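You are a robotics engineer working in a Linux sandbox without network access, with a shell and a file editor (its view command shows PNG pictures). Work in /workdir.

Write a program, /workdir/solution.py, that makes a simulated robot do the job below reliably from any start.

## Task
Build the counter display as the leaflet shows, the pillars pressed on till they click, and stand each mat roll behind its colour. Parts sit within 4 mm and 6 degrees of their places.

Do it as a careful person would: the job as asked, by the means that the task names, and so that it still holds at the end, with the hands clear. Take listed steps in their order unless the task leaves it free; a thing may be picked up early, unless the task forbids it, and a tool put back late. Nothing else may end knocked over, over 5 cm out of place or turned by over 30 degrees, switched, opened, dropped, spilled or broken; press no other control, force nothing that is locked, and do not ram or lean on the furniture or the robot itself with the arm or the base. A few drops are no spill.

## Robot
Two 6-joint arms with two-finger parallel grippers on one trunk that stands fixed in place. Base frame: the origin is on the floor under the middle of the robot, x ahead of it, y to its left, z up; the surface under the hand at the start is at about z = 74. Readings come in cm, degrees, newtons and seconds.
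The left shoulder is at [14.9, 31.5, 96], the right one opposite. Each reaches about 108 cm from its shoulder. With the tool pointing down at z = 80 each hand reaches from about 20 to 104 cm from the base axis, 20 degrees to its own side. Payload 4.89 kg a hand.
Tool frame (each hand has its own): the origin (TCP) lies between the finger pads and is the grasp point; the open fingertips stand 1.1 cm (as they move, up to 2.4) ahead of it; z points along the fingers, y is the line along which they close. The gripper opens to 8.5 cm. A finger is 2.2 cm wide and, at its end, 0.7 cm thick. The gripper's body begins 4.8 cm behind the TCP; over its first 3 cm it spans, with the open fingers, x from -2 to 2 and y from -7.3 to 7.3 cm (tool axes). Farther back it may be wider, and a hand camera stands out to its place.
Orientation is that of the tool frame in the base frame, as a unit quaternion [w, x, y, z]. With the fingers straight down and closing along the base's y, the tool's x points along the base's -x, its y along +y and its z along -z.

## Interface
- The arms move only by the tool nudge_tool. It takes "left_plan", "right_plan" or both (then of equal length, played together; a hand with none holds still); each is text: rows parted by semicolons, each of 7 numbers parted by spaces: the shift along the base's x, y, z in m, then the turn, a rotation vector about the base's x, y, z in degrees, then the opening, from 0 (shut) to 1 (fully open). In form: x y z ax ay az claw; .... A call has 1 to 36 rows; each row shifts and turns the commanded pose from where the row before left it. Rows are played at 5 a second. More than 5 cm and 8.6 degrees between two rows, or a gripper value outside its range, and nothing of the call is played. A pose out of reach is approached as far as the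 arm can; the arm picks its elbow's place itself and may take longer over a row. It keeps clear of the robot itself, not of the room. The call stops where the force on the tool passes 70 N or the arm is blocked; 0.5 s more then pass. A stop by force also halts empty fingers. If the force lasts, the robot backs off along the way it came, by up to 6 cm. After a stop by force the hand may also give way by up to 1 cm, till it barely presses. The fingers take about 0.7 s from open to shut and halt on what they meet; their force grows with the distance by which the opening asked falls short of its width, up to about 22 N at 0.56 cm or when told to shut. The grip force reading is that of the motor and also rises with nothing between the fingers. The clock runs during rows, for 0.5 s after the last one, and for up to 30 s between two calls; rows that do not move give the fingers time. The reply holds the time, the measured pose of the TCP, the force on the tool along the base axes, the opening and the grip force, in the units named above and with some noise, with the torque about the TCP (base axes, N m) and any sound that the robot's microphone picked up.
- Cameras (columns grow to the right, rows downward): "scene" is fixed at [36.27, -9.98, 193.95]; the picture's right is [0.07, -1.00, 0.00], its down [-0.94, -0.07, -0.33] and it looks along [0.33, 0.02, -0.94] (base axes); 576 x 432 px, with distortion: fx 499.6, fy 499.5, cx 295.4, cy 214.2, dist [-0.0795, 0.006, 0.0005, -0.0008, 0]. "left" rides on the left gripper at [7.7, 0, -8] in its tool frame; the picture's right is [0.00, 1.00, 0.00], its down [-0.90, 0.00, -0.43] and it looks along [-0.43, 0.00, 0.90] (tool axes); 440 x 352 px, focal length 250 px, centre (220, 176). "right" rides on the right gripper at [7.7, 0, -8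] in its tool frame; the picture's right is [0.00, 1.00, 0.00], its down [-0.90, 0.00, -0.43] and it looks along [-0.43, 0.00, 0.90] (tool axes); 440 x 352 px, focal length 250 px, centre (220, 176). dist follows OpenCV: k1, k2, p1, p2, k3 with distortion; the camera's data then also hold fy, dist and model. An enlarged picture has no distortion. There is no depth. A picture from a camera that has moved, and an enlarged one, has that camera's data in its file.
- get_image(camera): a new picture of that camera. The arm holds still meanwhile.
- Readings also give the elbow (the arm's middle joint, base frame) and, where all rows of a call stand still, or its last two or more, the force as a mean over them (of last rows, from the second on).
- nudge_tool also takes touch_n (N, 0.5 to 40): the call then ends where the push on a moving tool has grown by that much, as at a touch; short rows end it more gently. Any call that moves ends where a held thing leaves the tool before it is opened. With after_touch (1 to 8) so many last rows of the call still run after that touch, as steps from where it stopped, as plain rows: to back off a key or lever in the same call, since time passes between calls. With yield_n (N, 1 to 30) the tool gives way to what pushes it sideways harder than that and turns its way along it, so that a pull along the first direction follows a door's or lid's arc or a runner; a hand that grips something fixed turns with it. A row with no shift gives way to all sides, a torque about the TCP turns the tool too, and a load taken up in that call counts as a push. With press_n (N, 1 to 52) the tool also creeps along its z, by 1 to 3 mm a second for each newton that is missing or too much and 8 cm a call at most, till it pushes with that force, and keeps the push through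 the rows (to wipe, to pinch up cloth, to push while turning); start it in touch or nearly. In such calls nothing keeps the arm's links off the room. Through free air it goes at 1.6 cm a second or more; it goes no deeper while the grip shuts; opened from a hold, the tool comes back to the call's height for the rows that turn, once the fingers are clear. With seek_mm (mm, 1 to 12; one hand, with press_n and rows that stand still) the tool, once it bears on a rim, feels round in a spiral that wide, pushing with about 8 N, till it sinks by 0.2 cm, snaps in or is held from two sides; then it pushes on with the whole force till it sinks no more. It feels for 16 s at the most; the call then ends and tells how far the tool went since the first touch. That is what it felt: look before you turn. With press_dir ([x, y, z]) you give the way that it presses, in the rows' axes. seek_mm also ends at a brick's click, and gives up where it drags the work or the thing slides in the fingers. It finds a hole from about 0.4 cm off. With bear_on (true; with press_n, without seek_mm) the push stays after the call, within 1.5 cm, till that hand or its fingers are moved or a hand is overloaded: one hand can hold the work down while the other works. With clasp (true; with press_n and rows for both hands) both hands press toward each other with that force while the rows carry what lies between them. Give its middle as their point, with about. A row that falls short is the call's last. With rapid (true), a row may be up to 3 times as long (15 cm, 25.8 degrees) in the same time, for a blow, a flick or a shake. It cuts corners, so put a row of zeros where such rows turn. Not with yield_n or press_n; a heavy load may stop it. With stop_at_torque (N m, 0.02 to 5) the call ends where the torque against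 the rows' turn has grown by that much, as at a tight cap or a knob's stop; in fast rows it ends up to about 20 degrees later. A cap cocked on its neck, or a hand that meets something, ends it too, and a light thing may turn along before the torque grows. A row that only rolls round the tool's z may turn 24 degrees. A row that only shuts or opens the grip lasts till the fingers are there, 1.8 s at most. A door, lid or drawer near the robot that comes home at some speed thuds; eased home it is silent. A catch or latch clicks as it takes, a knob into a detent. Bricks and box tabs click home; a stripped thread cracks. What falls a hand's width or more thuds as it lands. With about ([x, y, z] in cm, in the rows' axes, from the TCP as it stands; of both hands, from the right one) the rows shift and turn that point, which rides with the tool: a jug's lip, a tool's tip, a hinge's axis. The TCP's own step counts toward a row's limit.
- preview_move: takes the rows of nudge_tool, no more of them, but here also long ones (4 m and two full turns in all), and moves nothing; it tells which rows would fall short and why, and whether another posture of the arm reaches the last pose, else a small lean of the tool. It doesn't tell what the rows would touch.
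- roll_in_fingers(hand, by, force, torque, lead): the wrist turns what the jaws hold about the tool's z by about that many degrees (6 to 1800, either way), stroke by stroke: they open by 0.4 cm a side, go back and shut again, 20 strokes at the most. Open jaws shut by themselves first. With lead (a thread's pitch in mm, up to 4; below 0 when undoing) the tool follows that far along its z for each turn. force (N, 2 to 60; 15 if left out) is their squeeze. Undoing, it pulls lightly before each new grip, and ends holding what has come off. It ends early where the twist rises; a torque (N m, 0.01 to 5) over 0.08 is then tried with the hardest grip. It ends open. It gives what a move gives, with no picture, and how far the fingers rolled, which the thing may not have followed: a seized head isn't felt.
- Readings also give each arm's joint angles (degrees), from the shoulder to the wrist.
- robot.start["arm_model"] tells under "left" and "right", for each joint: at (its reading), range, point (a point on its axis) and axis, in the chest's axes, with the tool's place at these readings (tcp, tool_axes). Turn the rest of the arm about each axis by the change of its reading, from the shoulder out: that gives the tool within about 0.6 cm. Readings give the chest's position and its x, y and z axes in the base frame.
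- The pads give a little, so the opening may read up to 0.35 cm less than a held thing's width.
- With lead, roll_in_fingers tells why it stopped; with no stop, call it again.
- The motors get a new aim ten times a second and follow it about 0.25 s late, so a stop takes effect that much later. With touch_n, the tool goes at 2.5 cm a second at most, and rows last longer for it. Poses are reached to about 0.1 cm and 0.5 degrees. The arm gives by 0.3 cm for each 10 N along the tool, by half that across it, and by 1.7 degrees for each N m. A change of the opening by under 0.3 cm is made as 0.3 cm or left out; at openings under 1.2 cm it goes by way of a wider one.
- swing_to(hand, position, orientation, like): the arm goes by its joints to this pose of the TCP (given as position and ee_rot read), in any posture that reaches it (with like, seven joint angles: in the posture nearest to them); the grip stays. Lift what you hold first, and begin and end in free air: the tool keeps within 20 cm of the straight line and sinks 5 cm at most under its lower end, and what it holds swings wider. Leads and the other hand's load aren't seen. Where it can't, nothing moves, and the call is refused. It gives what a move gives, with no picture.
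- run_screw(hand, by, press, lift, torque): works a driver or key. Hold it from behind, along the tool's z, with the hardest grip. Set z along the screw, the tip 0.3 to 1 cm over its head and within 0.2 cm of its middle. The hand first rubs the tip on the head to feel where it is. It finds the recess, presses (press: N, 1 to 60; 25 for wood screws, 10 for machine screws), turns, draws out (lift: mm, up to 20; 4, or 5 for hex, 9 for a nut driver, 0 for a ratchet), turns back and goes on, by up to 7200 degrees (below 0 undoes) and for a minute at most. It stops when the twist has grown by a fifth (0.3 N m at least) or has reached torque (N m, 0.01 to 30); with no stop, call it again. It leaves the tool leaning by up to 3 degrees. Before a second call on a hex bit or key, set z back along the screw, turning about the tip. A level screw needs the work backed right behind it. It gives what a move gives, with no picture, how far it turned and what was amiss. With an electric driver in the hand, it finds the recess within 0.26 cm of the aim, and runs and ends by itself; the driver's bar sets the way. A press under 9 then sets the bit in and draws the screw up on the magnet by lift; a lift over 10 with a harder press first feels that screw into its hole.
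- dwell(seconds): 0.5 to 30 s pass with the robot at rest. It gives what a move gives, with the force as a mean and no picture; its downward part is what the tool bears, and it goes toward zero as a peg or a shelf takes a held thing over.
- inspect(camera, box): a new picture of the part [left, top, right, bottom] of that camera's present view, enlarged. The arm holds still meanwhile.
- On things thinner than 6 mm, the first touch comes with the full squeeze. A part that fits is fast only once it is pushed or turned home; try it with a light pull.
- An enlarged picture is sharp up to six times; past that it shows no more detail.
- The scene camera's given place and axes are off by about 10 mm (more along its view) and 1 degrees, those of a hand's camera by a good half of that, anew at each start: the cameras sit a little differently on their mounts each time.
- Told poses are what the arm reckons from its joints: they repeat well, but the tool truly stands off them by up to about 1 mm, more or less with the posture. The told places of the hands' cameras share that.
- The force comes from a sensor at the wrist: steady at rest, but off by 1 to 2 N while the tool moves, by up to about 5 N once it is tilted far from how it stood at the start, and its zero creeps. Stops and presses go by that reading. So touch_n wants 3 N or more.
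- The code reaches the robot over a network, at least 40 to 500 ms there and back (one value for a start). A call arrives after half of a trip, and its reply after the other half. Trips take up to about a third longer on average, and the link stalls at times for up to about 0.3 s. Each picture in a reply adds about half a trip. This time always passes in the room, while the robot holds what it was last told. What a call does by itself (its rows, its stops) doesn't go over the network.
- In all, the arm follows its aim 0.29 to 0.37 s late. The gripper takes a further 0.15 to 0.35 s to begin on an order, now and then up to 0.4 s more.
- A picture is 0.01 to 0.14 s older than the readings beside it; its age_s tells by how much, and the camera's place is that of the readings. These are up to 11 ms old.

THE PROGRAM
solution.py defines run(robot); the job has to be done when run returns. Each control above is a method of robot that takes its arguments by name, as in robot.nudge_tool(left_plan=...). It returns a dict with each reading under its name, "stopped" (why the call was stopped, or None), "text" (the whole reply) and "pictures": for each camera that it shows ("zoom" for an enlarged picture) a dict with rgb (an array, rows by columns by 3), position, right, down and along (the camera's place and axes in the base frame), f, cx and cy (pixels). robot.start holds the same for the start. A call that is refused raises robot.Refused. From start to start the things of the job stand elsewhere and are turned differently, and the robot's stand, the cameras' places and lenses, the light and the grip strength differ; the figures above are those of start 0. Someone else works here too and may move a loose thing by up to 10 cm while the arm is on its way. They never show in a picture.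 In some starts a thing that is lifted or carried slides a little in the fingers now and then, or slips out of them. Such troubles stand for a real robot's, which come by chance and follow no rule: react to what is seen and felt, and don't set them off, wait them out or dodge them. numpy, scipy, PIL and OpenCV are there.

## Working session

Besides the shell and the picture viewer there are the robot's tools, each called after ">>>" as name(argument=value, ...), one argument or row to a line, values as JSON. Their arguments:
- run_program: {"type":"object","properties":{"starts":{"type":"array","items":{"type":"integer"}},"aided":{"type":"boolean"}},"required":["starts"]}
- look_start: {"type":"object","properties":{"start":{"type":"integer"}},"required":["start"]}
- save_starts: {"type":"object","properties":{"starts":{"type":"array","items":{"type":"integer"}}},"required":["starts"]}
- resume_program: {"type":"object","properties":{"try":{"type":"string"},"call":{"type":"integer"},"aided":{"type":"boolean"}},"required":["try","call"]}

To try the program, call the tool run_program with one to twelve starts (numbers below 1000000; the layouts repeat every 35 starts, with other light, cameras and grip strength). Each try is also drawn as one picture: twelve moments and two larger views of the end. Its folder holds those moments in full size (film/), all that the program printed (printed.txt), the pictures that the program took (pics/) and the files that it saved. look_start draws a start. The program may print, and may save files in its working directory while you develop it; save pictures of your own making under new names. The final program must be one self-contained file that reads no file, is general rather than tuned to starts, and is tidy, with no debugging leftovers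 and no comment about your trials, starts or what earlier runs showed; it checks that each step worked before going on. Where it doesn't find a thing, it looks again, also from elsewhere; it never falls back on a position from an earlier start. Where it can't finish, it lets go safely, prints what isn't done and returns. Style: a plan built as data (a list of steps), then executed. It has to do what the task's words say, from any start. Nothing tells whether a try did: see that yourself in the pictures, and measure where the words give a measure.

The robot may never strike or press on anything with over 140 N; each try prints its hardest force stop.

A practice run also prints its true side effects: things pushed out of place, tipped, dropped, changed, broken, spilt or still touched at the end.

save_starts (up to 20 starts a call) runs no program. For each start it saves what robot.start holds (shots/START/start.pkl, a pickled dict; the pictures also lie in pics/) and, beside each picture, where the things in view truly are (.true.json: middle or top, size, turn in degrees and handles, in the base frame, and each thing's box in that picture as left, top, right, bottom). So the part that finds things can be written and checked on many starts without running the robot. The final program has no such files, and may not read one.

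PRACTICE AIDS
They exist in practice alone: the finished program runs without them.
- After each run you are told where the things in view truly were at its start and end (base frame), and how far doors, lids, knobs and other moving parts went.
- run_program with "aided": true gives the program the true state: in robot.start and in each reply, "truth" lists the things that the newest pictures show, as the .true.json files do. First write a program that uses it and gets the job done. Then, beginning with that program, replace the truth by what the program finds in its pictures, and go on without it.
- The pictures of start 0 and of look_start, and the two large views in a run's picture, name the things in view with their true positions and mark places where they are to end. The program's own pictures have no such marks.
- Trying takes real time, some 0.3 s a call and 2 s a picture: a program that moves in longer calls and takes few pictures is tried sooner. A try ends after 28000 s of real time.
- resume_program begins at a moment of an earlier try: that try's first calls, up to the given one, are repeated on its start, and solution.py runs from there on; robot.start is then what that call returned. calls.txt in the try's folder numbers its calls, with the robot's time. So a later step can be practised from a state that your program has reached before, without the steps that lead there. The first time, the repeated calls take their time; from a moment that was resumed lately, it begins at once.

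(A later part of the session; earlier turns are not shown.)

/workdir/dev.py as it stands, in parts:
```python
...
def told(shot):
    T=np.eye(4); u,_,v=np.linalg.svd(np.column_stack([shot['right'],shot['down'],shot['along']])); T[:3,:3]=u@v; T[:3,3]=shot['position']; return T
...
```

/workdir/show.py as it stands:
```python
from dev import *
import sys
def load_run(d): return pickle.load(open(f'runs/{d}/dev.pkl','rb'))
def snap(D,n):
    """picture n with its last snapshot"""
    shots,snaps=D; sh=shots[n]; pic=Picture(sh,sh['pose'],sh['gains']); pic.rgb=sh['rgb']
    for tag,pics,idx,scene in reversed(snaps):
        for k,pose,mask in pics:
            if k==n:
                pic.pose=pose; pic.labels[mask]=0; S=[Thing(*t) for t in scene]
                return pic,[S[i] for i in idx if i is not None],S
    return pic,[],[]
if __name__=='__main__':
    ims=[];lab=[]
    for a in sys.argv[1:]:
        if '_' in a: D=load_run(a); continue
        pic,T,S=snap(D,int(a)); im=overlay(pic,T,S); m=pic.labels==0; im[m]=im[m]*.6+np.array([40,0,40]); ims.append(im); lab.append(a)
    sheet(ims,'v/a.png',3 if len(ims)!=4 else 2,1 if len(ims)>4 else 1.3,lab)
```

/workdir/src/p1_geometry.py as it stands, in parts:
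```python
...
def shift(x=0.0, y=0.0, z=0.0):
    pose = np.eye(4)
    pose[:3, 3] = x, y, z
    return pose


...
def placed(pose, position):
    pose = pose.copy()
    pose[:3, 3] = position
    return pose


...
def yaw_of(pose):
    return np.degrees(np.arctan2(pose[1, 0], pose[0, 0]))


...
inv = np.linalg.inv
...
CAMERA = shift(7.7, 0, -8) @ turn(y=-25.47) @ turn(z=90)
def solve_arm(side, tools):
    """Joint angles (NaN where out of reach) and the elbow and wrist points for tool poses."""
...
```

>>> run_program(
  starts=[11,0,2,6,15,16,17,19],
  aided=true,
)

```text
start 11: the program ran to its end; ended at 1042 s after 354 calls; force stops 0; side effects: cd cells on the floor; cd red0 on the floor; cd red1 on the floor; cd pink0 on the floor; cd pink1 on the floor; cd purple0 on the floor; picture: runs/027_start11/film.png
truly, at the start (base frame, cm): display base middle [86.7, -0.5, 75.5], turned 1.0 degrees; mat roll middle [82.2, 23.8, 82.1], turned 61.0 degrees; mat roll middle [76.6, 17.8, 82.1], turned 111.0 degrees; header card middle [102.0, 29.6, 83.1], turned -103.0 degrees; mat roll middle [76.3, 29.4, 82.1], turned -89.0 degrees; mat roll middle [82.4, 18.0, 82.1], turned 161.0 degrees; hole deck middle [94.9, -28.9, 75.3], turned 108.0 degrees; mat roll middle [82.1, 29.6, 82.1], turned -39.0 degrees; mat roll middle [76.4, 23.6, 82.1], turned 11.0 degrees; pillar middle [78.4, -15.6, 75.0], turned -178.0 degrees; pillar middle [78.5, -20.9, 77.5], turned -81.0 degrees; pillar middle [75.3, -29.5, 77.5], turned -82.0 degrees; pillar middle [76.7, -35.0, 75.0], turned -158.0 degrees
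truly, at the end (base frame, cm): display base middle [86.6, -0.5, 75.5], turned 1.0 degrees; mat roll middle [75.8, 44.3, 1.6], turned -138.0 degrees; mat roll middle [46.1, -15.7, 1.6], turned -24.0 degrees; header card middle [102.0, 29.6, 83.1], turned -103.0 degrees; mat roll middle [62.3, 14.8, 4.2], turned 161.0 degrees; mat roll middle [58.7, 16.7, 1.6], turned 89.0 degrees; hole deck middle [86.6, -0.5, 83.3], turned 1.0 degrees; mat roll middle [40.2, 22.5, 1.6], turned -38.0 degrees; mat roll middle [92.4, -4.5, 82.7], turned -96.0 degrees; pillar middle [76.1, 5.0, 79.6], turned 166.0 degrees; pillar middle [96.9, 5.4, 79.6], turned -65.0 degrees; pillar middle [97.2, -6.0, 79.6], turned -77.0 degrees; pillar middle [76.4, -6.4, 79.6], turned 18.0 degrees
pillar 4 on its stud: the pillar is not where it was
the deck on the pillars: the deck has slipped out of the fingers
the front purple roll: the arm was stopped on its way
the back purple roll: no purple roll is to be seen
the back purple roll: no purple roll is to be seen
the back purple roll: no purple roll is to be seen
the back purple roll: no purple roll is to be seen
the back purple roll: no purple roll is to be seen
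gave up on the back purple roll
Not done: the back purple roll, the front pink roll, the back pink roll, the front red roll, the back red roll, the header card in its slot

start 0: the program ran to its end; ended at 638 s after 264 calls; force stops 0; side effects: none; picture: runs/027_start0/film.png
truly, at the start (base frame, cm): display base middle [83.1, -6.9, 75.5], turned 144.0 degrees; mat roll middle [73.5, 18.1, 82.1], turned 25.0 degrees; mat roll middle [65.4, 16.7, 82.1], turned 75.0 degrees; header card middle [96.4, 25.0, 83.1], turned -93.0 degrees; mat roll middle [72.1, 26.2, 82.1], turned -125.0 degrees; mat roll middle [70.2, 13.3, 82.1], turned 125.0 degrees; hole deck middle [87.0, -38.2, 75.3], turned 133.0 degrees; mat roll middle [76.9, 22.8, 82.1], turned -75.0 degrees; mat roll middle [68.8, 21.4, 82.1], turned -25.0 degrees; pillar middle [64.3, -16.5, 75.0], turned 0.0 degrees; pillar middle [64.4, -20.5, 77.5], turned -96.0 degrees; pillar middle [67.8, -29.6, 75.0], turned 140.0 degrees; pillar middle [60.7, -27.8, 77.5], turned -93.0 degrees
truly, at the end (base frame, cm): display base middle [83.1, -6.9, 75.5], turned 144.0 degrees; mat roll middle [86.8, -11.6, 82.7], turned -42.0 degrees; mat roll middle [90.2, -6.9, 82.7], turned 69.0 degrees; header card middle [79.6, -11.5, 90.1], turned -36.0 degrees; mat roll middle [82.2, -8.2, 82.7], turned -31.0 degrees; mat roll middle [85.5, -3.5, 82.7], turned 116.0 degrees; hole deck middle [83.1, -6.9, 83.3], turned 144.0 degrees; mat roll middle [77.4, -4.8, 82.7], turned -92.0 degrees; mat roll middle [80.7, -0.1, 82.7], turned -23.0 degrees; pillar middle [78.0, 3.8, 79.6], turned -155.0 degrees; pillar middle [88.2, -17.6, 79.6], turned -90.0 degrees; pillar middle [71.3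, -5.4, 79.6], turned -155.0 degrees
The display is built.

start 2: the program ran to its end; ended at 575 s after 262 calls; force stops 0; side effects: none; picture: runs/027_start2/film.png
truly, at the start (base frame, cm): display base middle [79.9, -3.4, 75.5], turned 177.0 degrees; mat roll middle [86.6, 26.5, 82.1], turned 70.0 degrees; mat roll middle [81.8, 19.8, 82.1], turned 120.0 degrees; header card middle [104.3, 24.0, 83.1], turned -92.0 degrees; mat roll middle [79.9, 31.2, 82.1], turned -80.0 degrees; mat roll middle [87.5, 20.8, 82.1], turned 170.0 degrees; hole deck middle [91.8, -26.8, 75.3], turned 91.0 degrees; mat roll middle [85.6, 32.2, 82.1], turned -30.0 degrees; mat roll middle [80.8, 25.5, 82.1], turned 20.0 degrees; pillar middle [71.2, -17.7, 75.0], turned 129.0 degrees; pillar middle [76.4, -29.7, 77.5], turned -123.0 degrees; pillar middle [79.4, -34.6, 77.5], turned -92.0 degrees; pillar middle [66.7, -25.1, 77.5], turned -90.0 degrees
truly, at the end (base frame, cm): display base middle [79.9, -3.4, 75.5], turned 177.0 degrees; mat roll middle [85.8, 0.5, 82.7], turned 58.0 degrees; mat roll middle [85.5, -5.2, 82.7], turned 40.0 degrees; header card middle [79.6, -9.1, 90.1], turned -3.0 degrees; mat roll middle [80.1, 0.9, 82.7], turned -99.0 degrees; mat roll middle [79.8, -5.0, 82.7], turned 151.0 degrees; hole deck middle [79.9, -3.4, 83.3], turned 177.0 degrees; mat roll middle [74.0, -4.7, 82.7], turned -44.0 degrees; mat roll middle [74.2, 1.0, 82.7], turned -29.0 degrees; pillar middle [69.2, -8.6, 79.6], turned -169.0 degrees; pillar middle [90.0, -9.6, 79.6], turned -112.0 degrees; pillar middle [69.8, 2.7, 79.6], turned -66.0 degrees; pillar middle [90.5, 1.8, 79.6], turned -62.0 degrees
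The display is built.

start 6: the program ran to its end; ended at 824 s after 263 calls; force stops 0; side effects: cd deck on the floor; cd red1 on the floor; picture: runs/027_start6/film.png
truly, at the start (base frame, cm): display base middle [77.9, -10.8, 75.5], turned -168.0 degrees; mat roll middle [78.0, 11.0, 82.1], turned 35.0 degrees; mat roll middle [70.3, 8.2, 82.1], turned 85.0 degrees; header card middle [93.6, 23.4, 83.1], turned -101.0 degrees; mat roll middle [75.1, 18.7, 82.1], turned -115.0 degrees; mat roll middle [75.6, 5.8, 82.1], turned 135.0 degrees; hole deck middle [81.7, -45.1, 75.3], turned -74.0 degrees; mat roll middle [80.4, 16.3, 82.1], turned -65.0 degrees; mat roll middle [72.7, 13.4, 82.1], turned -15.0 degrees; pillar middle [62.5, -26.0, 77.5], turned -106.0 degrees; pillar middle [79.1, -25.0, 77.5], turned -78.0 degrees; pillar middle [74.7, -26.6, 77.5], turned -94.0 degrees; pillar middle [62.2, -32.1, 77.5], turned -124.0 degrees; roll holder middle [75.4, 12.2, 75.6], turned -115.0 degrees; card holder middle [93.6, 23.4, 75.7], turned -101.0 degrees
truly, at the end (base frame, cm): display base middle [78.9, -10.7, 75.5], turned -168.0 degrees; mat roll middle [78.0, 11.0, 82.1], turned 35.0 degrees; mat roll middle [66.5, -31.9, 1.6], turned -76.0 degrees; header card middle [93.6, 23.4, 83.1], turned -101.0 degrees; mat roll middle [75.1, 18.7, 82.1], turned -115.0 degrees; mat roll middle [75.6, 5.8, 82.1], turned 135.0 degrees; hole deck middle [56.4, -7.2, 1.3], turned -20.0 degrees; mat roll middle [80.4, 16.3, 82.1], turned -65.0 degrees; mat roll middle [72.7, 13.5, 82.1], turned -15.0 degrees; pillar middle [87.9, -2.9, 79.6], turned -84.0 degrees; pillar middle [90.3, -14.0, 79.6], turned -83.0 degrees;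 pillar middle [70.0, -18.5, 79.6], turned -110.0 degrees; pillar middle [67.5, -7.3, 79.6], turned -115.0 degrees
the back red roll: the display is not where it was
the back red roll: no grip serves for the red roll
the back red roll: no grip serves for the red roll
the back red roll: no grip serves for the red roll
the back red roll: no grip serves for the red roll
gave up on the back red roll
Not done: the back red roll, the back pink roll, the front red roll, the back purple roll, the front pink roll, the front purple roll, the header card in its slot

start 15: the program ran to its end; ended at 498 s after 157 calls; force stops 0; side effects: none; picture: runs/027_start15/film.png
truly, at the start (base frame, cm): display base middle [82.6, -10.2, 75.5], turned -14.0 degrees; mat roll middle [81.5, 17.3, 82.1], turned 94.0 degrees; mat roll middle [80.0, 9.2, 82.1], turned 144.0 degrees; header card middle [98.2, 23.8, 83.1], turned -102.0 degrees; mat roll middle [73.5, 18.8, 82.1], turned -56.0 degrees; mat roll middle [84.8, 12.5, 82.1], turned -166.0 degrees; hole deck middle [88.9, -43.9, 75.3], turned 7.0 degrees; mat roll middle [78.2, 22.1, 82.1], turned -6.0 degrees; mat roll middle [76.7, 14.0, 82.1], turned 44.0 degrees; pillar middle [77.9, -26.4, 75.0], turned 29.0 degrees; pillar middle [68.0, -24.9, 77.5], turned -100.0 degrees; pillar middle [68.5, -38.0, 77.5], turned -72.0 degrees; pillar middle [84.6, -30.9, 77.5], turned -71.0 degrees
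truly, at the end (base frame, cm): display base middle [82.6, -10.2, 75.5], turned -14.0 degrees; mat roll middle [81.5, 17.3, 82.1], turned 94.0 degrees; mat roll middle [80.0, 9.2, 82.1], turned 144.0 degrees; header card middle [98.2, 23.8, 83.1], turned -102.0 degrees; mat roll middle [73.5, 18.8, 82.1], turned -56.0 degrees; mat roll middle [84.8, 12.5, 82.1], turned -166.0 degrees; hole deck middle [88.9, -43.9, 75.3], turned 7.0 degrees; mat roll middle [78.2, 22.1, 82.1], turned -6.0 degrees; mat roll middle [76.7, 14.0, 82.1], turned 44.0 degrees; pillar middle [87.7, -26.1, 75.0], turned 101.0 degrees; pillar middle [94.1, -7.1, 79.6], turned -90.0 degrees; pillar middle [73.9, -2.2, 79.6], turned -39.0 degrees; pillar middle [91.4, -18.2, 79.6], turned -61.0 degrees
pillar 4 on its stud: the fingers missed the pillar
pillar 4 on its stud: no grip serves for the pillar
pillar 4 on its stud: no grip serves for the pillar
pillar 4 on its stud: no grip serves for the pillar
pillar 4 on its stud: no grip serves for the pillar
gave up on pillar 4 on its stud
Not done: pillar 4 on its stud, the deck on the pillars, the front purple roll, the back purple roll, the front pink roll, the back pink roll, the front red roll, the back red roll, the header card in its slot

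start 16: the program ran to its end; ended at 589 s after 263 calls; force stops 0; side effects: none; picture: runs/027_start16/film.png
truly, at the start (base frame, cm): display base middle [79.1, 6.1, 75.5], turned -25.0 degrees; mat roll middle [78.3, 33.5, 82.1], turned 44.0 degrees; mat roll middle [71.1, 29.6, 82.1], turned 94.0 degrees; header card middle [98.6, 36.9, 83.1], turned -123.0 degrees; mat roll middle [74.4, 40.7, 82.1], turned -106.0 degrees; mat roll middle [76.6, 27.9, 82.1], turned 144.0 degrees; hole deck middle [78.6, -25.3, 75.3], turned -91.0 degrees; mat roll middle [79.9, 39.1, 82.1], turned -56.0 degrees; mat roll middle [72.7, 35.1, 82.1], turned -6.0 degrees; pillar middle [61.2, -1.8, 77.5], turned -89.0 degrees; pillar middle [66.3, -16.0, 77.5], turned -125.0 degrees; pillar middle [63.2, -22.3, 77.5], turned -76.0 degrees; pillar middle [67.4, -21.6, 77.5], turned -70.0 degrees; roll holder middle [75.5, 34.3, 75.6], turned -106.0 degrees
truly, at the end (base frame, cm): display base middle [79.2, 6.1, 75.5], turned -25.0 degrees; mat roll middle [74.7, 9.8, 82.7], turned -29.0 degrees; mat roll middle [72.3, 4.7, 82.7], turned 76.0 degrees; header card middle [81.6, 11.2, 90.1], turned 155.0 degrees; mat roll middle [77.5, 2.3, 82.7], turned -142.0 degrees; mat roll middle [79.9, 7.5, 82.7], turned -26.0 degrees; hole deck middle [79.2, 6.0, 83.3], turned -25.0 degrees; mat roll middle [85.2, 4.9, 82.7], turned 27.0 degrees; mat roll middle [82.7, -0.2, 82.7], turned -82.0 degrees; pillar middle [86.2, -3.5, 79.6], turned -104.0 degrees; pillar middle [91.0, 6.9, 79.6], turned -105.0 degrees; pillar middle [67.4, 5.3, 79.6], turned -68.0 degrees; pillar middle [72.2, 15.6, 79.6], turned -43.0 degrees
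The display is built.

start 17: the program ran to its end; ended at 688 s after 274 calls; force stops 0; side effects: none; picture: runs/027_start17/film.png
truly, at the start (base frame, cm): display base middle [82.0, 0.0, 75.5], turned -90.0 degrees; mat roll middle [85.9, 28.3, 82.1], turned 78.0 degrees; mat roll middle [82.1, 21.0, 82.1], turned 128.0 degrees; header card middle [106.9, 27.5, 83.1], turned -84.0 degrees; mat roll middle [78.6, 32.1, 82.1], turned -72.0 degrees; mat roll middle [87.7, 22.8, 82.1], turned 178.0 degrees; hole deck middle [87.9, -30.6, 75.3], turned -106.0 degrees; mat roll middle [84.1, 33.8, 82.1], turned -22.0 degrees; mat roll middle [80.4, 26.5, 82.1], turned 28.0 degrees; pillar middle [69.7, -5.8, 75.0], turned 129.0 degrees; pillar middle [72.1, -16.5, 75.0], turned -152.0 degrees; pillar middle [71.9, -28.2, 75.0], turned -175.0 degrees; pillar middle [69.7, -34.0, 77.5], turned -81.0 degrees
truly, at the end (base frame, cm): display base middle [81.8, 0.0, 75.5], turned -91.0 degrees; mat roll middle [77.7, 6.0, 82.7], turned 33.0 degrees; mat roll middle [83.4, 6.0, 82.7], turned 70.0 degrees; header card middle [87.5, 0.0, 90.1], turned -90.0 degrees; mat roll middle [83.3, 0.1, 82.7], turned -102.0 degrees; mat roll middle [77.6, 0.1, 82.7], turned -139.0 degrees; hole deck middle [81.8, 0.1, 83.3], turned -91.0 degrees; mat roll middle [83.3, -5.8, 82.7], turned 92.0 degrees; mat roll middle [77.5, -5.7, 82.7], turned -16.0 degrees; pillar middle [76.3, 10.5, 79.6], turned -149.0 degrees; pillar middle [87.3, -10.5, 79.6], turned 150.0 degrees; pillar middle [76.0, -10.3, 79.6], turned 149.0 degrees; pillar middle [87.6, 10.3, 79.6], turned -42.0 degrees
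The display is built.

start 19: the program ran to its end; ended at 592 s after 265 calls; force stops 0; side effects: none; picture: runs/027_start19/film.png
truly, at the start (base frame, cm): display base middle [77.9, -12.9, 75.5], turned -177.0 degrees; mat roll middle [76.1, 13.1, 82.1], turned 46.0 degrees; mat roll middle [69.1, 8.9, 82.1], turned 96.0 degrees; header card middle [94.5, 11.4, 83.1], turned -87.0 degrees; mat roll middle [71.9, 20.1, 82.1], turned -104.0 degrees; mat roll middle [74.7, 7.4, 82.1], turned 146.0 degrees; hole deck middle [83.8, -40.3, 75.3], turned -161.0 degrees; mat roll middle [77.6, 18.7, 82.1], turned -54.0 degrees; mat roll middle [70.5, 14.5, 82.1], turned -4.0 degrees; pillar middle [63.9, -26.4, 77.5], turned -97.0 degrees; pillar middle [67.0, -32.8, 77.5], turned -105.0 degrees; pillar middle [73.7, -25.2, 77.5], turned -101.0 degrees; pillar middle [66.1, -46.1, 77.5], turned -56.0 degrees; roll holder middle [73.3, 13.8, 75.6], turned -104.0 degrees
truly, at the end (base frame, cm): display base middle [78.0, -12.8, 75.5], turned -177.0 degrees; mat roll middle [83.6, -8.2, 82.7], turned -92.0 degrees; mat roll middle [83.9, -14.1, 82.7], turned 89.0 degrees; header card middle [78.4, -18.5, 90.1], turned 3.0 degrees; mat roll middle [77.8, -8.6, 82.7], turned -93.0 degrees; mat roll middle [78.1, -14.5, 82.7], turned 96.0 degrees; hole deck middle [78.0, -12.9, 83.3], turned -177.0 degrees; mat roll middle [72.3, -14.9, 82.7], turned -116.0 degrees; mat roll middle [72.0, -8.9, 82.7], turned -62.0 degrees; pillar middle [88.0, -6.6, 79.6], turned -93.0 degrees; pillar middle [67.2, -7.7, 79.6], turned -84.0 degrees; pillar middle [88.7, -17.9, 79.6], turned -81.0 degrees; pillar middle [67.9, -19.1, 79.6], turned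 -32.0 degrees
The display is built.
```

```bash
cd /workdir && python3 sm.py 027 | cut -c1-420; grep -n -A32 "STEP the deck" runs/027_start11/log.txt | sed -n 1,48p | cut -c1-250
```

```text
start0 P1:R15 P2:R15 P3:R45 P4:R45 do:R-0 fr:R20 br:R20 fp:R20 bp:L20 fp:L20 bp:R20 hc:L40(slid3.3/0 slid3.6/0) 637.7s  | pill0.12/0x4 deck0.00/0x1 roll0.18/0x6 card0.15/0x1 
start2 P1:L15 P2:R15 P3:R15 P4:R45 do:R-0 br:L20 fr:L20 bp:L20 fp:L20 bp:L20 fp:L20 hc:L-55 574.5s  | pill0.15/0x4 deck0.00/0x1 roll0.16/0x6 card0.01/0x1 
start6 P1:L15 P2:R15 P3:L15 P4:R15 do:R-0 br:R20(gone ! the display is not where it was) br:x0(! no grip serves for the red roll) br:x0(! no grip serves for the red roll) br:x0(! no grip serves for the red roll) br:x0(! no grip serves for the red roll) 824.4s  | pill0.13/0x4 deck85.10/0x1 roll82.99/90x6 card33.39/0x1 
start11 P1:L30(seek) P2:R30 P3:L45 P4:R45x0(! the pillar is not where it was) P4:R55 do:R15x0(! the deck has slipped out of the f) do:R30 fp:R20x0(! the arm was stopped on its way) fp:R20x2(slid0.6/1) bp:x0(! no purple roll is to be seen) bp:x0(! no purple roll is to be seen) bp:x0(! no purple roll is to be seen) bp:x0(! no purple roll is to be seen) bp:x0(! no purple roll is to be seen) 1042.2s  | pill0.12/0x4 deck0
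start15 P1:R15 P2:R15 P3:R15 P4:R65x0(! the fingers missed the pillar) P4:x0(! no grip serves for the pillar) P4:x0(! no grip serves for the pillar) P4:x0(! no grip serves for the pillar) P4:x0(! no grip serves for the pillar) 498.2s  | pill9.77/90x4 deck35.20/0x1 roll26.83/0x6 card32.58/0x1 
start16 P1:L15 P2:L15 P3:R15 P4:L15 do:R15 fp:L20 bp:L20 fp:L20 bp:L20 fr:L20 br:L20 hc:L20 588.5s  | pill0.08/0x4 deck0.10/0x1 roll0.22/0x6 card0.07/0x1 
start17 P1:R30 P2:R45 P3:L45(seek) P4:L45 do:R-15 bp:L20 bp:L20 fp:L20 br:L20 fp:L20 fr:L20 hc:L-55x2 687.8s  | pill0.09/0x4 deck0.10/0x1 roll0.25/0x6 card0.10/0x1 
start19 P1:R15 P2:R15 P3:R15 P4:R15 do:R-0 br:R20 fr:L20 bp:L20 fp:L20 bp:R20 fp:L20 hc:L40 591.9s  | pill0.14/0x4 deck0.10/0x1 roll0.20/0x6 card0.10/0x1 
50: 368.4 #128 STEP the deck on the pillars
51- 373.9 #129   PICK deck right grip 22 tilt 15 at [94.94 -28.91 74] cost 0.3
52- 373.9 #130    settle deck True pic 36 moved [-.01 -.08 0] sup 0.96 err [.03 -.09 0] yaw 0.6 tilt 0.0/0
53- 378.6 #132    . r 5 None   p [89.69, -31.46, 77.44] F [0.1, 0.4, 0.4] gap 3.81
54- 387.3 #136     . r None stopped in row 12 (right hand): the held thing left the tool; the commanded pose is now the measured one heard thud p [90.33, -18.54, 90.35] F [0.4, -1.0, 0.0] gap 0.0
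55- 387.3 #136     !! travel Trouble the deck has slipped out of the fingers
56- 387.3 #136 free_hands -> 
57- 428.6 #150  LOCATE True base* 0.94 pill* 0.87 pill* 0.78 pill* 0.85 pill* 0.85 leaf 0.83 card 0.75 [-.33 .07 0] red  0.68 pink 0.73 purp 0.67 red  0.69 pink 0.71 purp 0.68 roll 0.90 deck 0.99
58: 428.6 #150 STEP the deck on the pillars
59- 447.9 #152   PICK deck right grip 24 tilt 30 at [95.38 -23.29 74] cost 0.2
60- 447.9 #153    settle deck True pic 43 moved [.03 -.09 0] sup 0.95 err [.10 .02 0] yaw -0.2 tilt 0.0/0
61- 452.9 #155    . r 5 None   p [89.53, -24.03, 77.46] F [-0.3, -0.7, 1.2] gap 3.56
62- 468.9 #162   sight True pic 44 inhand [.08 -.08 0] [-.42 .17 -.07] sup 0.87 carrier [.03 .06] 0.07 sup 0.96 err [-.01 -.03 .04] yaw -0.1 tilt 0.4/0 | err [.01 .08 0] yaw 0.4
63- 472.4 #165   sight True pic 46 inhand [-.02 -.01 .01] [.18 .01 -.08] sup 0.87 carrier [-.01 -.08] 0.03 sup 0.85 err [.02 -.10 -.01] yaw 0.4 tilt 0.1/0 | err [0 0 0] yaw 0.4
64- 478.0 #167   . r 6    p [85.33, 5.24, 85.46] F [0.1, -1.9, 0.1] gap 1.49
65- 478.0 #169   sight True pic 48 inhand [-.03 -.01 -.05] [.12 .43 -.03] sup 0.88 carrier [0 -.04] -0.04 sup 0.62 err [.01 -.12 .08] yaw 0.3 tilt 0.2/0 | err [0 -.04 0] yaw 0.4
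66- 485.7 #174   CHECK pic 50 off [0 0 0] [0 0 0] sup 0.94 carrier 0.62 err [.09 -.18 0] yaw 0.5 tilt 0.0/0
67- 485.7 #174 STEP the front purple roll
68- 496.2 #176   PICK purple roll right grip 5 tilt 20 at [76.26 23.58 74.60] cost 1.0
69- 496.2 #177    settle purple roll True pic 52 moved [.17 .06 0] sup 0.60 err [.04 .03 0] tilt 0.0/0
70- 502.5 #179    . r 5 None   p [76.46, 23.22, 89.56] F [-0.1, -0.4, 0.0] gap 4.77
71- 507.7 #182    !! pick_up Trouble the arm was stopped on its way
72- 513.3 #183     . r None None heard thud, thud, thud, thud p [71.59, 9.83, 93.59] F [-0.2, -1.0, -0.6] gap 2.76
73- 517.9 #186    . r 4    p [71.79, 9.78, 89.12] F [0.3, -1.4, 1.4] gap 2.76
74- 523.3 #189   set_down -> 
75- 523.3 #189  put_down -> 
76- 523.3 #189 free_hands -> 
77- 565.5 #203   settle red roll False pic 54 moved [0 0 0] sup 0.01 err [4.54 7.81 .60] tilt 0.0/0
78- 565.5 #203   settle pink roll False pic 54 moved [0 0 0] sup 0.00 err [10.32 7.99 .60] tilt 0.0/0
79- 565.5 #203   settle red roll False pic 54 moved [0 0 0] sup 0.00 err [10.13 13.73 .60] tilt 0.0/0
80- 565.5 #203   settle pink roll False pic 54 moved [0 0 0] sup 0.00 err [4.16 19.38 .60] tilt 0.0/0
81- 565.5 #203   settle purple roll False pic 54 moved [0 0 0] sup 0.00 err [9.98 19.52 .60] tilt 0.0/0
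82- 565.5 #203   settle roll holder False pic 54 moved [0 0 0] sup 0.00 
83- 565.5 #203  LOCATE False base* 0.69 pill* 0.27 pill* 0.31 pill* 0.20 pill* 0.28 deck* 0.97 leaf 0.80 card 0.79 [-.35 .07 0] purp 0.55
84- 611.9 #217  LOCATE False base* 0.71 pill* 0.37 pill* 0.23 pill* 0.33 pill* 0.39 deck* 0.96 leaf 0.81 card 0.77 purp 0.57
85- 611.9 #217 STEP the front purple roll
86- 631.0 #219   PICK purple roll right grip 4 tilt 20 at [71.90 9.86 74.05] cost 0.0
87- 631.0 #220    settle purple roll True pic 66 moved [.09 .10 0] sup 0.67 err [.08 -.07 .05] tilt 0.3/0
88- 636.1 #222    . r 5 None   p [71.85, 9.61, 87.84] F [0.0, -1.4, -0.8] gap 4.71
89- 644.7 #227   sight True pic 67 inhand [.12 -.12 -.03] [-.10 -.58 .09] sup 0.56 carrier [.12 -.02] -0.01 sup 0.96 err [0 -.06 .06] tilt 0.7/0 | err [.06 -.09 0] yaw 0.3
90- 647.0 #229   sight True pic 68 inhand [.12 .06 .63] [.21 -.89 -.08] sup 0.49 carrier [-.03 -.01] 0.02 sup 0.96 err [.23 -.02 -.57] tilt 1.1/1 | err [.03 -.10 0] yaw 0.3
```

View /workdir/runs/027_start11/film.png

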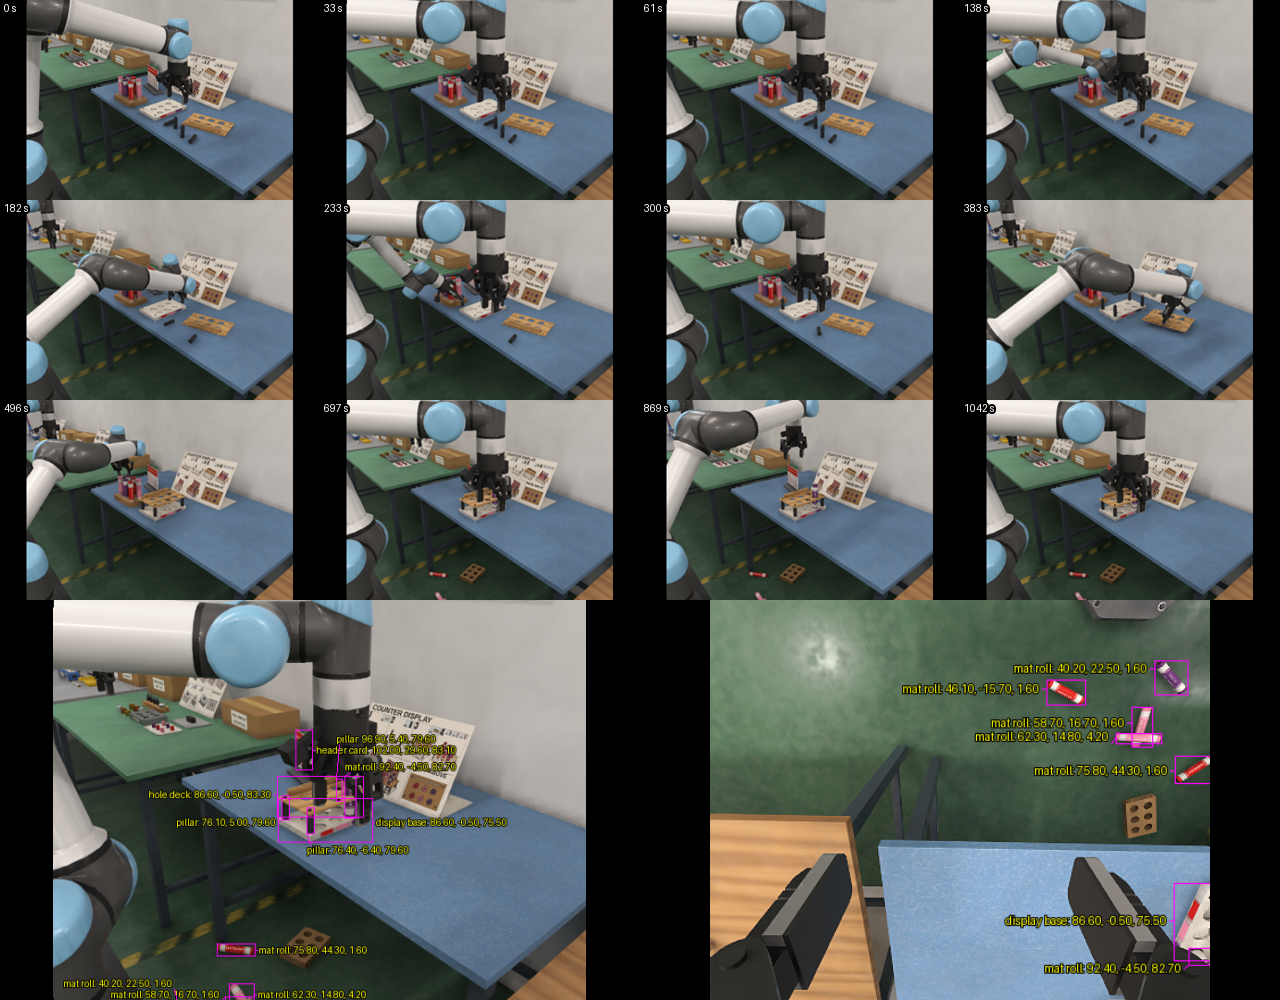

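```bash
cd /workdir && cat > solution.py <<'E'
def run(robot):
    print({k:robot.start[k] for k in ('right_position','right_joint angles','right_finger_gap')})
    p="0 0 0.012 0 0 0 0;0 0 0.012 0 0 0 0;0 0 0.012 0 0 0 0;0 0 0 0 0 0 0"
    print(robot.preview_move(right_plan=p)['text'][:900])
    r=robot.nudge_tool(right_plan=p)
    print({k:r[k] for k in ('right_position','right_joint angles','right_wrist_force','stopped')}, r['text'][-500:])
E
python3 - <<'E'
from show import *
D=load_run('027_start11'); sh=D[0][52]
tool=told(sh)@inv(CAMERA); tool=placed(tool,[76.46,23.22,89.56])
for b in (0,2,4,6): print(b,solve_arm('right',shift(z=b)@tool)[0])
E
grep -A28 "STEP the back red" runs/027_start6/log.txt | head -24| cut -c1-250; grep -A12 "STEP pillar 4" runs/027_start15/log.txt | head -14| cut -c1-250
```

```text
0 [[ 33.59  64.79  32.71 116.95  85.38 -14.1 ]]
2 [[ 33.59  64.23  30.89 114.57  85.38 -14.1 ]]
4 [[ 33.59  63.87  28.68 111.99  85.38 -14.1 ]]
6 [[ 33.59  63.75  25.98 109.18  85.38 -14.1 ]]
 299.1 #124 STEP the back red roll
 309.0 #126   PICK red roll right grip 4 tilt 20 at [70.33 8.10 74.60] cost 0.0
 309.0 #127    settle red roll True pic 34 moved [-.06 .06 0] sup 0.81 err [-.03 -.04 0] tilt 0.0/0
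 313.5 #129    . r 5 None   p [70.08, 8.11, 88.37] F [-0.5, 0.2, -0.1] gap 4.73
 322.2 #134   sight True pic 35 inhand [.43 -.03 -.12] [-.18 -1.54 .09] sup 0.71 carrier [-.02 .15] 0.01 sup 0.97 err [-.26 .03 .37] tilt 1.7/0 | err [.01 .10 0] yaw -0.4
 324.6 #136   sight True pic 36 inhand [.02 0 .02] [.06 -.10 -.03] sup 0.73 carrier [.01 0] -0.02 sup 0.96 err [-.24 -.02 .39] tilt 0.2/2 | err [.03 .10 0] yaw -0.4
 331.0 #138   . r 6    p [84.13, -11.01, 89.93] F [-3.4, -1.1, -1.4] gap 2.64
 333.7 #140   sight False pic 37 inhand [.01 .02 .01] [.09 -2.34 -.05] sup 0.50 carrier [0 0] 0.00 sup 0.00 err [.04 .04 .40] tilt 3.1/1 | err [-.47 0 -5.50] yaw -0.4
 337.1 #143   settle deck False pic 38 moved [0 0 0] sup 0.01 err [-.47 0 -5.50] yaw -0.4 tilt 0.0/19
 337.1 #143   !! put_in Trouble the display is not where it was
 346.9 #147    . r 4    p [64.15, 14.08, 88.39] F [-0.4, 0.5, -1.7] gap 2.64
 348.7 #148    . r None None heard thud p [64.14, 14.08, 88.39] F [-0.1, 0.3, 0.1] gap 3.61
 352.2 #150   set_down -> 
 352.2 #150  put_down -> 
 352.2 #150 free_hands -> 
 394.0 #164   settle deck False pic 41 moved [0 0 0] sup 0.00 err [21.63 -3.50 82] yaw 31.6 tilt 0.0/0
 394.0 #164   settle deck False pic 41 moved [0 0 0] sup 0.46 err [74.21 -29.79 82] yaw 81.2 tilt 0.0/0
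 394.0 #164   settle red roll False pic 41 moved [0 0 0] sup 0.00 err [-8.65 .50 -.15] tilt 0.1/0
 394.0 #164  LOCATE False base* 0.00 [51.71 -26.29 0] pill* 0.00 [40.28 -34.85 -.05] pill* 0.00 [30.30 -29.35 -.05] pill* 0.00 [50.32 -16.63 -.05] pill* 0.00 [40.34 -11.13 -.05] deck* 0.00 [74.21 -29.79 82] leaf 0.80 card 0.84 pink 0.60 purp 0.69 red
 441.3 #178   settle deck False pic 41 moved [0 0 0] sup 0.00 err [74.21 -29.79 82] yaw 81.2 tilt 0.0/0
 441.3 #178  LOCATE False base* 0.00 [51.71 -26.29 0] pill* 0.00 [40.28 -34.85 -.05] pill* 0.00 [30.30 -29.35 -.05] pill* 0.00 [50.32 -16.63 -.05] pill* 0.00 [40.34 -11.13 -.05] deck* 0.00 [74.21 -29.79 82] leaf 0.79 card 0.85 pink 0.66 purp 0.72 red
 441.3 #178 STEP the back red roll
 441.3 #178    !! move_over Trouble no grip serves for the red roll
 441.3 #178 free_hands -> 
 201.2 #77  STEP pillar 4 on its stud
 207.4 #79     settle pillar True pic 20 moved [0 0 0] sup 0.93 err [-.03 -.04 0] tilt 90.0/90
 207.4 #79    examine -> 
 213.9 #80    PICK pillar right grip 12 tilt 65 at [74.76 -28.16 75] cost 0.1
 213.9 #81     settle pillar True pic 21 moved [-.03 -.04 0] sup 0.95 err [-.06 -.09 0] tilt 90.0/90
 218.9 #83     . r 5 None   p [79.13, -25.79, 76.84] F [0.3, -0.8, -1.8] gap 3.84
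 227.4 #88     !! pick_up Trouble the fingers missed the pillar
 227.4 #88  free_hands -> 
 269.7 #102   settle pillar False pic 22 moved [0 0 0] sup 0.00 err [-9.86 -.39 0] tilt 90.0/90
 269.7 #102  LOCATE True base* 0.95 pill* 0.89 pill* 0.87 pill* 0.91 deck 0.99 leaf 0.91 card 0.80 red  0.75 pink 0.78 purp 0.68 red  0.69 pink 0.76 purp 0.73 roll 0.92 pill 0.95
 269.7 #102 STEP pillar 4 on its stud
 290.0 #105    settle pillar True pic 28 moved [0 0 0] sup 0.94 err [-.05 -.15 0] tilt 90.0/90
 290.0 #105   examine -> 
 290.0 #105    !! move_over Trouble no grip serves for the pillar
```

>>> resume_program(
  try="027_start11",
  call=181,
)

```text
start 11: the program ran to its end; ended at 508 s after 2 calls; force stops 0; side effects: cd purple1 is still touched; picture: runs/028_start11/film.png
truly, at the start (base frame, cm): display base middle [86.7, -0.5, 75.5], turned 1.0 degrees; mat roll middle [82.2, 23.8, 82.1], turned 61.0 degrees; mat roll middle [76.6, 17.8, 82.1], turned 111.0 degrees; header card middle [102.0, 29.6, 83.1], turned -103.0 degrees; mat roll middle [76.3, 29.4, 82.1], turned -89.0 degrees; mat roll middle [82.4, 18.0, 82.1], turned 161.0 degrees; hole deck middle [94.9, -28.9, 75.3], turned 108.0 degrees; mat roll middle [82.1, 29.6, 82.1], turned -39.0 degrees; mat roll middle [76.4, 23.6, 82.1], turned 11.0 degrees; pillar middle [78.4, -15.6, 75.0], turned -178.0 degrees; pillar middle [78.5, -20.9, 77.5], turned -81.0 degrees; pillar middle [75.3, -29.5, 77.5], turned -82.0 degrees; pillar middle [76.7, -35.0, 75.0], turned -158.0 degrees
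truly, at the end (base frame, cm): display base middle [86.6, -0.5, 75.5], turned 1.0 degrees; mat roll middle [82.2, 23.8, 82.1], turned 61.0 degrees; mat roll middle [76.6, 17.8, 82.1], turned 111.0 degrees; header card middle [102.0, 29.6, 83.1], turned -103.0 degrees; mat roll middle [76.3, 29.4, 82.1], turned -89.0 degrees; mat roll middle [82.4, 18.0, 82.1], turned 161.0 degrees; hole deck middle [86.6, -0.4, 83.3], turned 1.0 degrees; mat roll middle [82.1, 29.6, 82.1], turned -39.0 degrees; mat roll middle [76.3, 23.5, 84.4], turned 11.0 degrees; pillar middle [76.1, 5.0, 79.6], turned 166.0 degrees; pillar middle [96.9, 5.4, 79.6], turned -65.0 degrees; pillar middle [97.2, -6.0, 79.6], turned -77.0 degrees; pillar middle [76.4, -6.4, 79.6], turned 18.0 degrees; roll holder middle [79.3, 23.7, 75.6], turned -89.0 degrees; card holder middle [102.0, 29.6, 75.7], turned -103.0 degrees
{'right_position': [76.46, 23.25, 89.69], 'right_joint angles': [30.3, 76.2, 0.0, 6.8, 92.3, 72.3, -61.9], 'right_finger_gap': 2.76}
right hand would fall short: row 3 (row 3: joint 3 at its end (1 is at the shoulder); short by 1.3 cm and 0.0 degrees; no clear posture reaches the last pose from here; it does with the tool turned by [2.0, -28.0, -10.0] degrees about the base axes)
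{'right_position': [76.33, 23.05, 91.97], 'right_joint angles': [30.3, 77.3, 0.0, 1.4, 88.1, 72.3, -61.9], 'right_wrist_force': [-0.3, -0.6, -0.4], 'stopped': None} , -0.4]
right_torque: [0.09, -0.05, -0.06]
right_finger_gap: 2.76
right_grasp_force: 21.9
right_joint angles: [30.3, 77.3, 0.0, 1.4, 88.1, 72.3, -61.9]
right_elbow: [41.51, -20.5, 105.3]
right hand out of reach, approached as far as the arm can: row 3 (row 3: joint 3 at its end (1 is at the shoulder); short by 1.3 cm and 0.0 degrees)
right joints allow a turn about the tool's z of: [230.0, -110.0]
chest position: [0.01, -0.01, 96.0]
chest axes: [[1.0, 0.0, 0.0], [0.0, 1.0, 0.0], [0.0, 0.0, 1.0]]
```

```bash
cd /workdir && cat > t33.py <<'E'
from show import *
D=load_run('027_start11')
for tag,pics,idx,scene in D[1]:
    for k,p,s in scene:
        if k=='purple roll' and abs(p[0,3]-76.3)<1 and pics[0][0] in range(45,54): print(tag,pics[0][0],p[:3,3],yaw_of(p))
for n in (51,52,53):
    sh=D[0][n]; tool=told(sh)@inv(CAMERA); print(n,tool[:3,3],solve_arm('right',tool)[0])
E
python3 t33.py; python3 show.py 027_start11 52 027_start6 35 36 37 027_start15 20 21
```

```text
sight 46 [76.26 23.58 74.6 ] 33.17766179568774
sight 48 [76.26 23.58 74.6 ] 33.17766179568774
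check 50 [76.26 23.58 74.6 ] 33.17766179568774
settle 52 [76.44 23.63 74.6 ] 78.78725481835883
51 [ 81.92  26.32 100.59] [[nan nan nan nan nan nan]]
52 [74.62 22.03 94.42] [[ 33.61  58.37  38.15 115.96  85.38 -14.09]]
53 [71.43  9.86 93.69] [[ 29.04  41.91  69.85 131.49  89.6   -1.19]]
```

View /workdir/v/a.png

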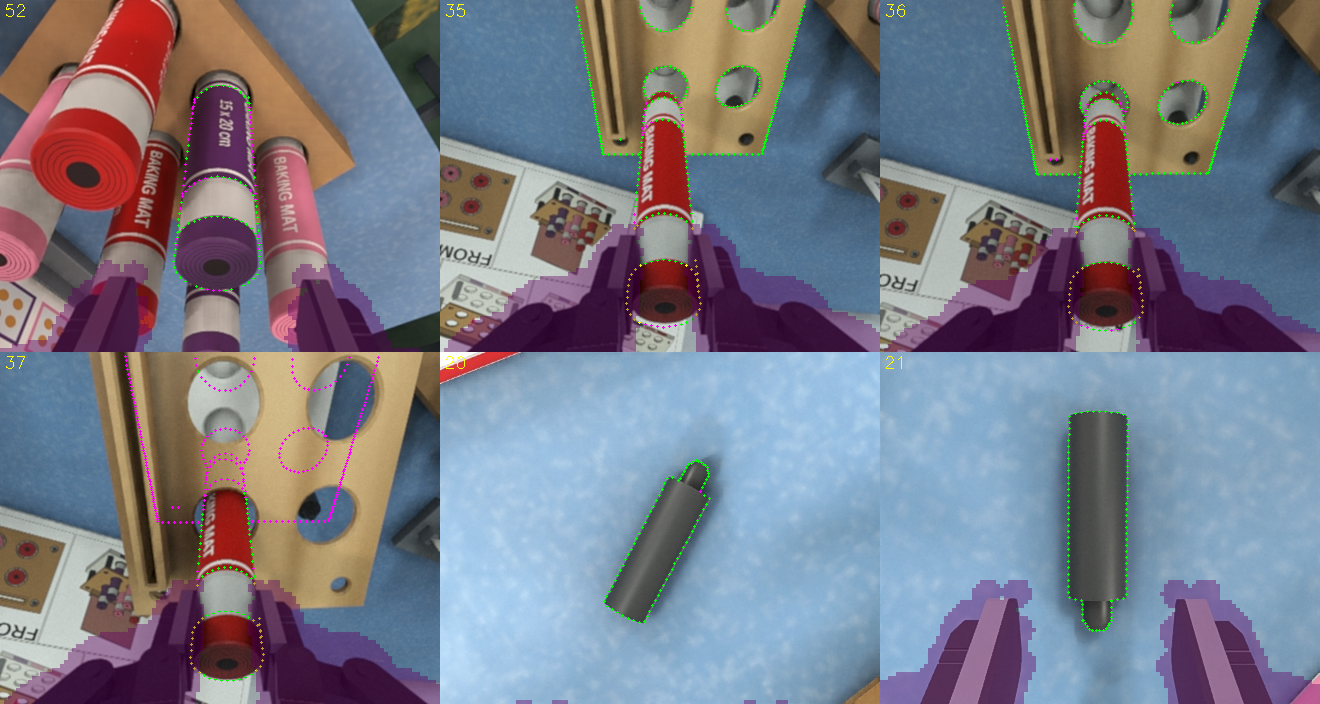

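```bash
cd /workdir && cat > solution.py <<'E'
def show(robot,name,tag):
    r=robot.get_image(camera='right')
    print(tag,r.get('clock'),[(t['centre'],t['tilt']) for t in r['truth'] if t['name'] in name and t['centre'][1]<-5])
def run(robot):
    z="0 0 0 0 0 0 %f"
    if robot.start['right_position'][2]<80:
        show(robot,['pillar'],'before')
        for o in (.3,.22,0):
            r=robot.nudge_tool(right_plan=z%o); show(robot,['pillar'],r['right_finger_gap'])
    else:
        show(robot,['mat roll','hole deck'],'before')
        r=robot.nudge_tool(right_plan=";".join([z%(3.6/8.5)]*3)); show(robot,['mat roll','hole deck'],r['right_finger_gap'])
        r=robot.nudge_tool(right_plan=";".join([z%(4.7/8.5)]*3)); show(robot,['mat roll','hole deck'],r['right_finger_gap'])
E
```

```text
(no output)
```

>>> resume_program(
  try="027_start15",
  call=84,
  aided=true,
)

```text
start 15: the program ran to its end; ended at 227 s after 7 calls; force stops 0; side effects: none; picture: runs/029_start15/film.png
truly, at the start (base frame, cm): display base middle [82.6, -10.2, 75.5], turned -14.0 degrees; mat roll middle [81.5, 17.3, 82.1], turned 94.0 degrees; mat roll middle [80.0, 9.2, 82.1], turned 144.0 degrees; header card middle [98.2, 23.8, 83.1], turned -102.0 degrees; mat roll middle [73.5, 18.8, 82.1], turned -56.0 degrees; mat roll middle [84.8, 12.5, 82.1], turned -166.0 degrees; hole deck middle [88.9, -43.9, 75.3], turned 7.0 degrees; mat roll middle [78.2, 22.1, 82.1], turned -6.0 degrees; mat roll middle [76.7, 14.0, 82.1], turned 44.0 degrees; pillar middle [77.9, -26.4, 75.0], turned 29.0 degrees; pillar middle [68.0, -24.9, 77.5], turned -100.0 degrees; pillar middle [68.5, -38.0, 77.5], turned -72.0 degrees; pillar middle [84.6, -30.9,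 77.5], turned -71.0 degrees
truly, at the end (base frame, cm): display base middle [82.6, -10.2, 75.5], turned -14.0 degrees; mat roll middle [81.5, 17.3, 82.1], turned 94.0 degrees; mat roll middle [80.0, 9.2, 82.1], turned 144.0 degrees; header card middle [98.2, 23.8, 83.1], turned -102.0 degrees; mat roll middle [73.5, 18.8, 82.1], turned -56.0 degrees; mat roll middle [84.8, 12.5, 82.1], turned -166.0 degrees; hole deck middle [88.9, -43.9, 75.3], turned 7.0 degrees; mat roll middle [78.2, 22.1, 82.1], turned -6.0 degrees; mat roll middle [76.7, 14.0, 82.1], turned 44.0 degrees; pillar middle [87.7, -26.1, 75.0], turned 101.0 degrees; pillar middle [94.1, -7.1, 79.6], turned -90.0 degrees; pillar middle [73.9, -2.2, 79.6], turned -39.0 degrees; pillar middle [91.4, -18.2, 79.6], turned -61.0 degrees; leaflet middle [117.0, -18.5, 87.3], turned -94.0 degrees; roll holder middle [79.1, 15.6, 75.6], turned -56.0 degrees
before None [([87.7, -26.1, 75.0], 90), ([94.1, -7.1, 79.6], 0), ([91.4, -18.2, 79.6], 0)]
2.56 None [([87.7, -26.1, 75.0], 90), ([94.1, -7.1, 79.6], 0), ([91.4, -18.2, 79.6], 0)]
1.85 None [([87.7, -26.1, 75.0], 90), ([94.1, -7.1, 79.6], 0), ([91.4, -18.2, 79.6], 0)]
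0.0 None [([87.7, -26.1, 75.0], 90), ([94.1, -7.1, 79.6], 0), ([91.4, -18.2, 79.6], 0)]
```

>>> resume_program(
  try="027_start6",
  call=138,
  aided=true,
)

```text
start 6: the program ran to its end; ended at 336 s after 5 calls; force stops 0; side effects: none; picture: runs/030_start6/film.png
truly, at the start (base frame, cm): display base middle [77.9, -10.8, 75.5], turned -168.0 degrees; mat roll middle [78.0, 11.0, 82.1], turned 35.0 degrees; mat roll middle [70.3, 8.2, 82.1], turned 85.0 degrees; header card middle [93.6, 23.4, 83.1], turned -101.0 degrees; mat roll middle [75.1, 18.7, 82.1], turned -115.0 degrees; mat roll middle [75.6, 5.8, 82.1], turned 135.0 degrees; hole deck middle [81.7, -45.1, 75.3], turned -74.0 degrees; mat roll middle [80.4, 16.3, 82.1], turned -65.0 degrees; mat roll middle [72.7, 13.4, 82.1], turned -15.0 degrees; pillar middle [62.5, -26.0, 77.5], turned -106.0 degrees; pillar middle [79.1, -25.0, 77.5], turned -78.0 degrees; pillar middle [74.7, -26.6, 77.5], turned -94.0 degrees; pillar middle [62.2, -32.1, 77.5], turned -124.0 degrees; roll holder middle [75.4, 12.2, 75.6], turned -115.0 degrees; card holder middle [93.6, 23.4, 75.7], turned -101.0 degrees
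truly, at the end (base frame, cm): display base middle [78.0, -10.8, 75.5], turned -169.0 degrees; mat roll middle [78.0, 11.0, 82.1], turned 35.0 degrees; mat roll middle [83.9, -11.2, 82.7], turned 79.0 degrees; header card middle [93.6, 23.4, 83.1], turned -101.0 degrees; mat roll middle [75.1, 18.7, 82.1], turned -115.0 degrees; mat roll middle [75.6, 5.8, 82.1], turned 135.0 degrees; hole deck middle [78.0, -10.7, 83.3], turned -169.0 degrees; mat roll middle [80.4, 16.3, 82.1], turned -65.0 degrees; mat roll middle [72.7, 13.4, 82.1], turned -15.0 degrees; pillar middle [87.0, -3.1, 79.6], turned -85.0 degrees; pillar middle [89.3, -14.3, 79.6], turned -84.0 degrees; pillar middle [68.9, -18.4, 79.6], turned -111.0 degrees; pillar middle [66.7, -7.2, 79.6], turned -116.0 degrees; roll holder middle [75.4, 12.2, 75.6], turned -115.0 degrees; leaflet middle [111.0, -23.1, 87.3], turned -101.0 degrees; card holder middle [93.6, 23.4, 75.7], turned -101.0 degrees
before None [([84.2, -11.1, 83.1], 2), ([78.0, -10.7, 83.5], 1)]
3.61 None [([83.9, -11.2, 82.7], 0), ([78.0, -10.7, 83.3], 0)]
4.73 None [([83.9, -11.2, 82.7], 0), ([78.0, -10.7, 83.3], 0)]
```

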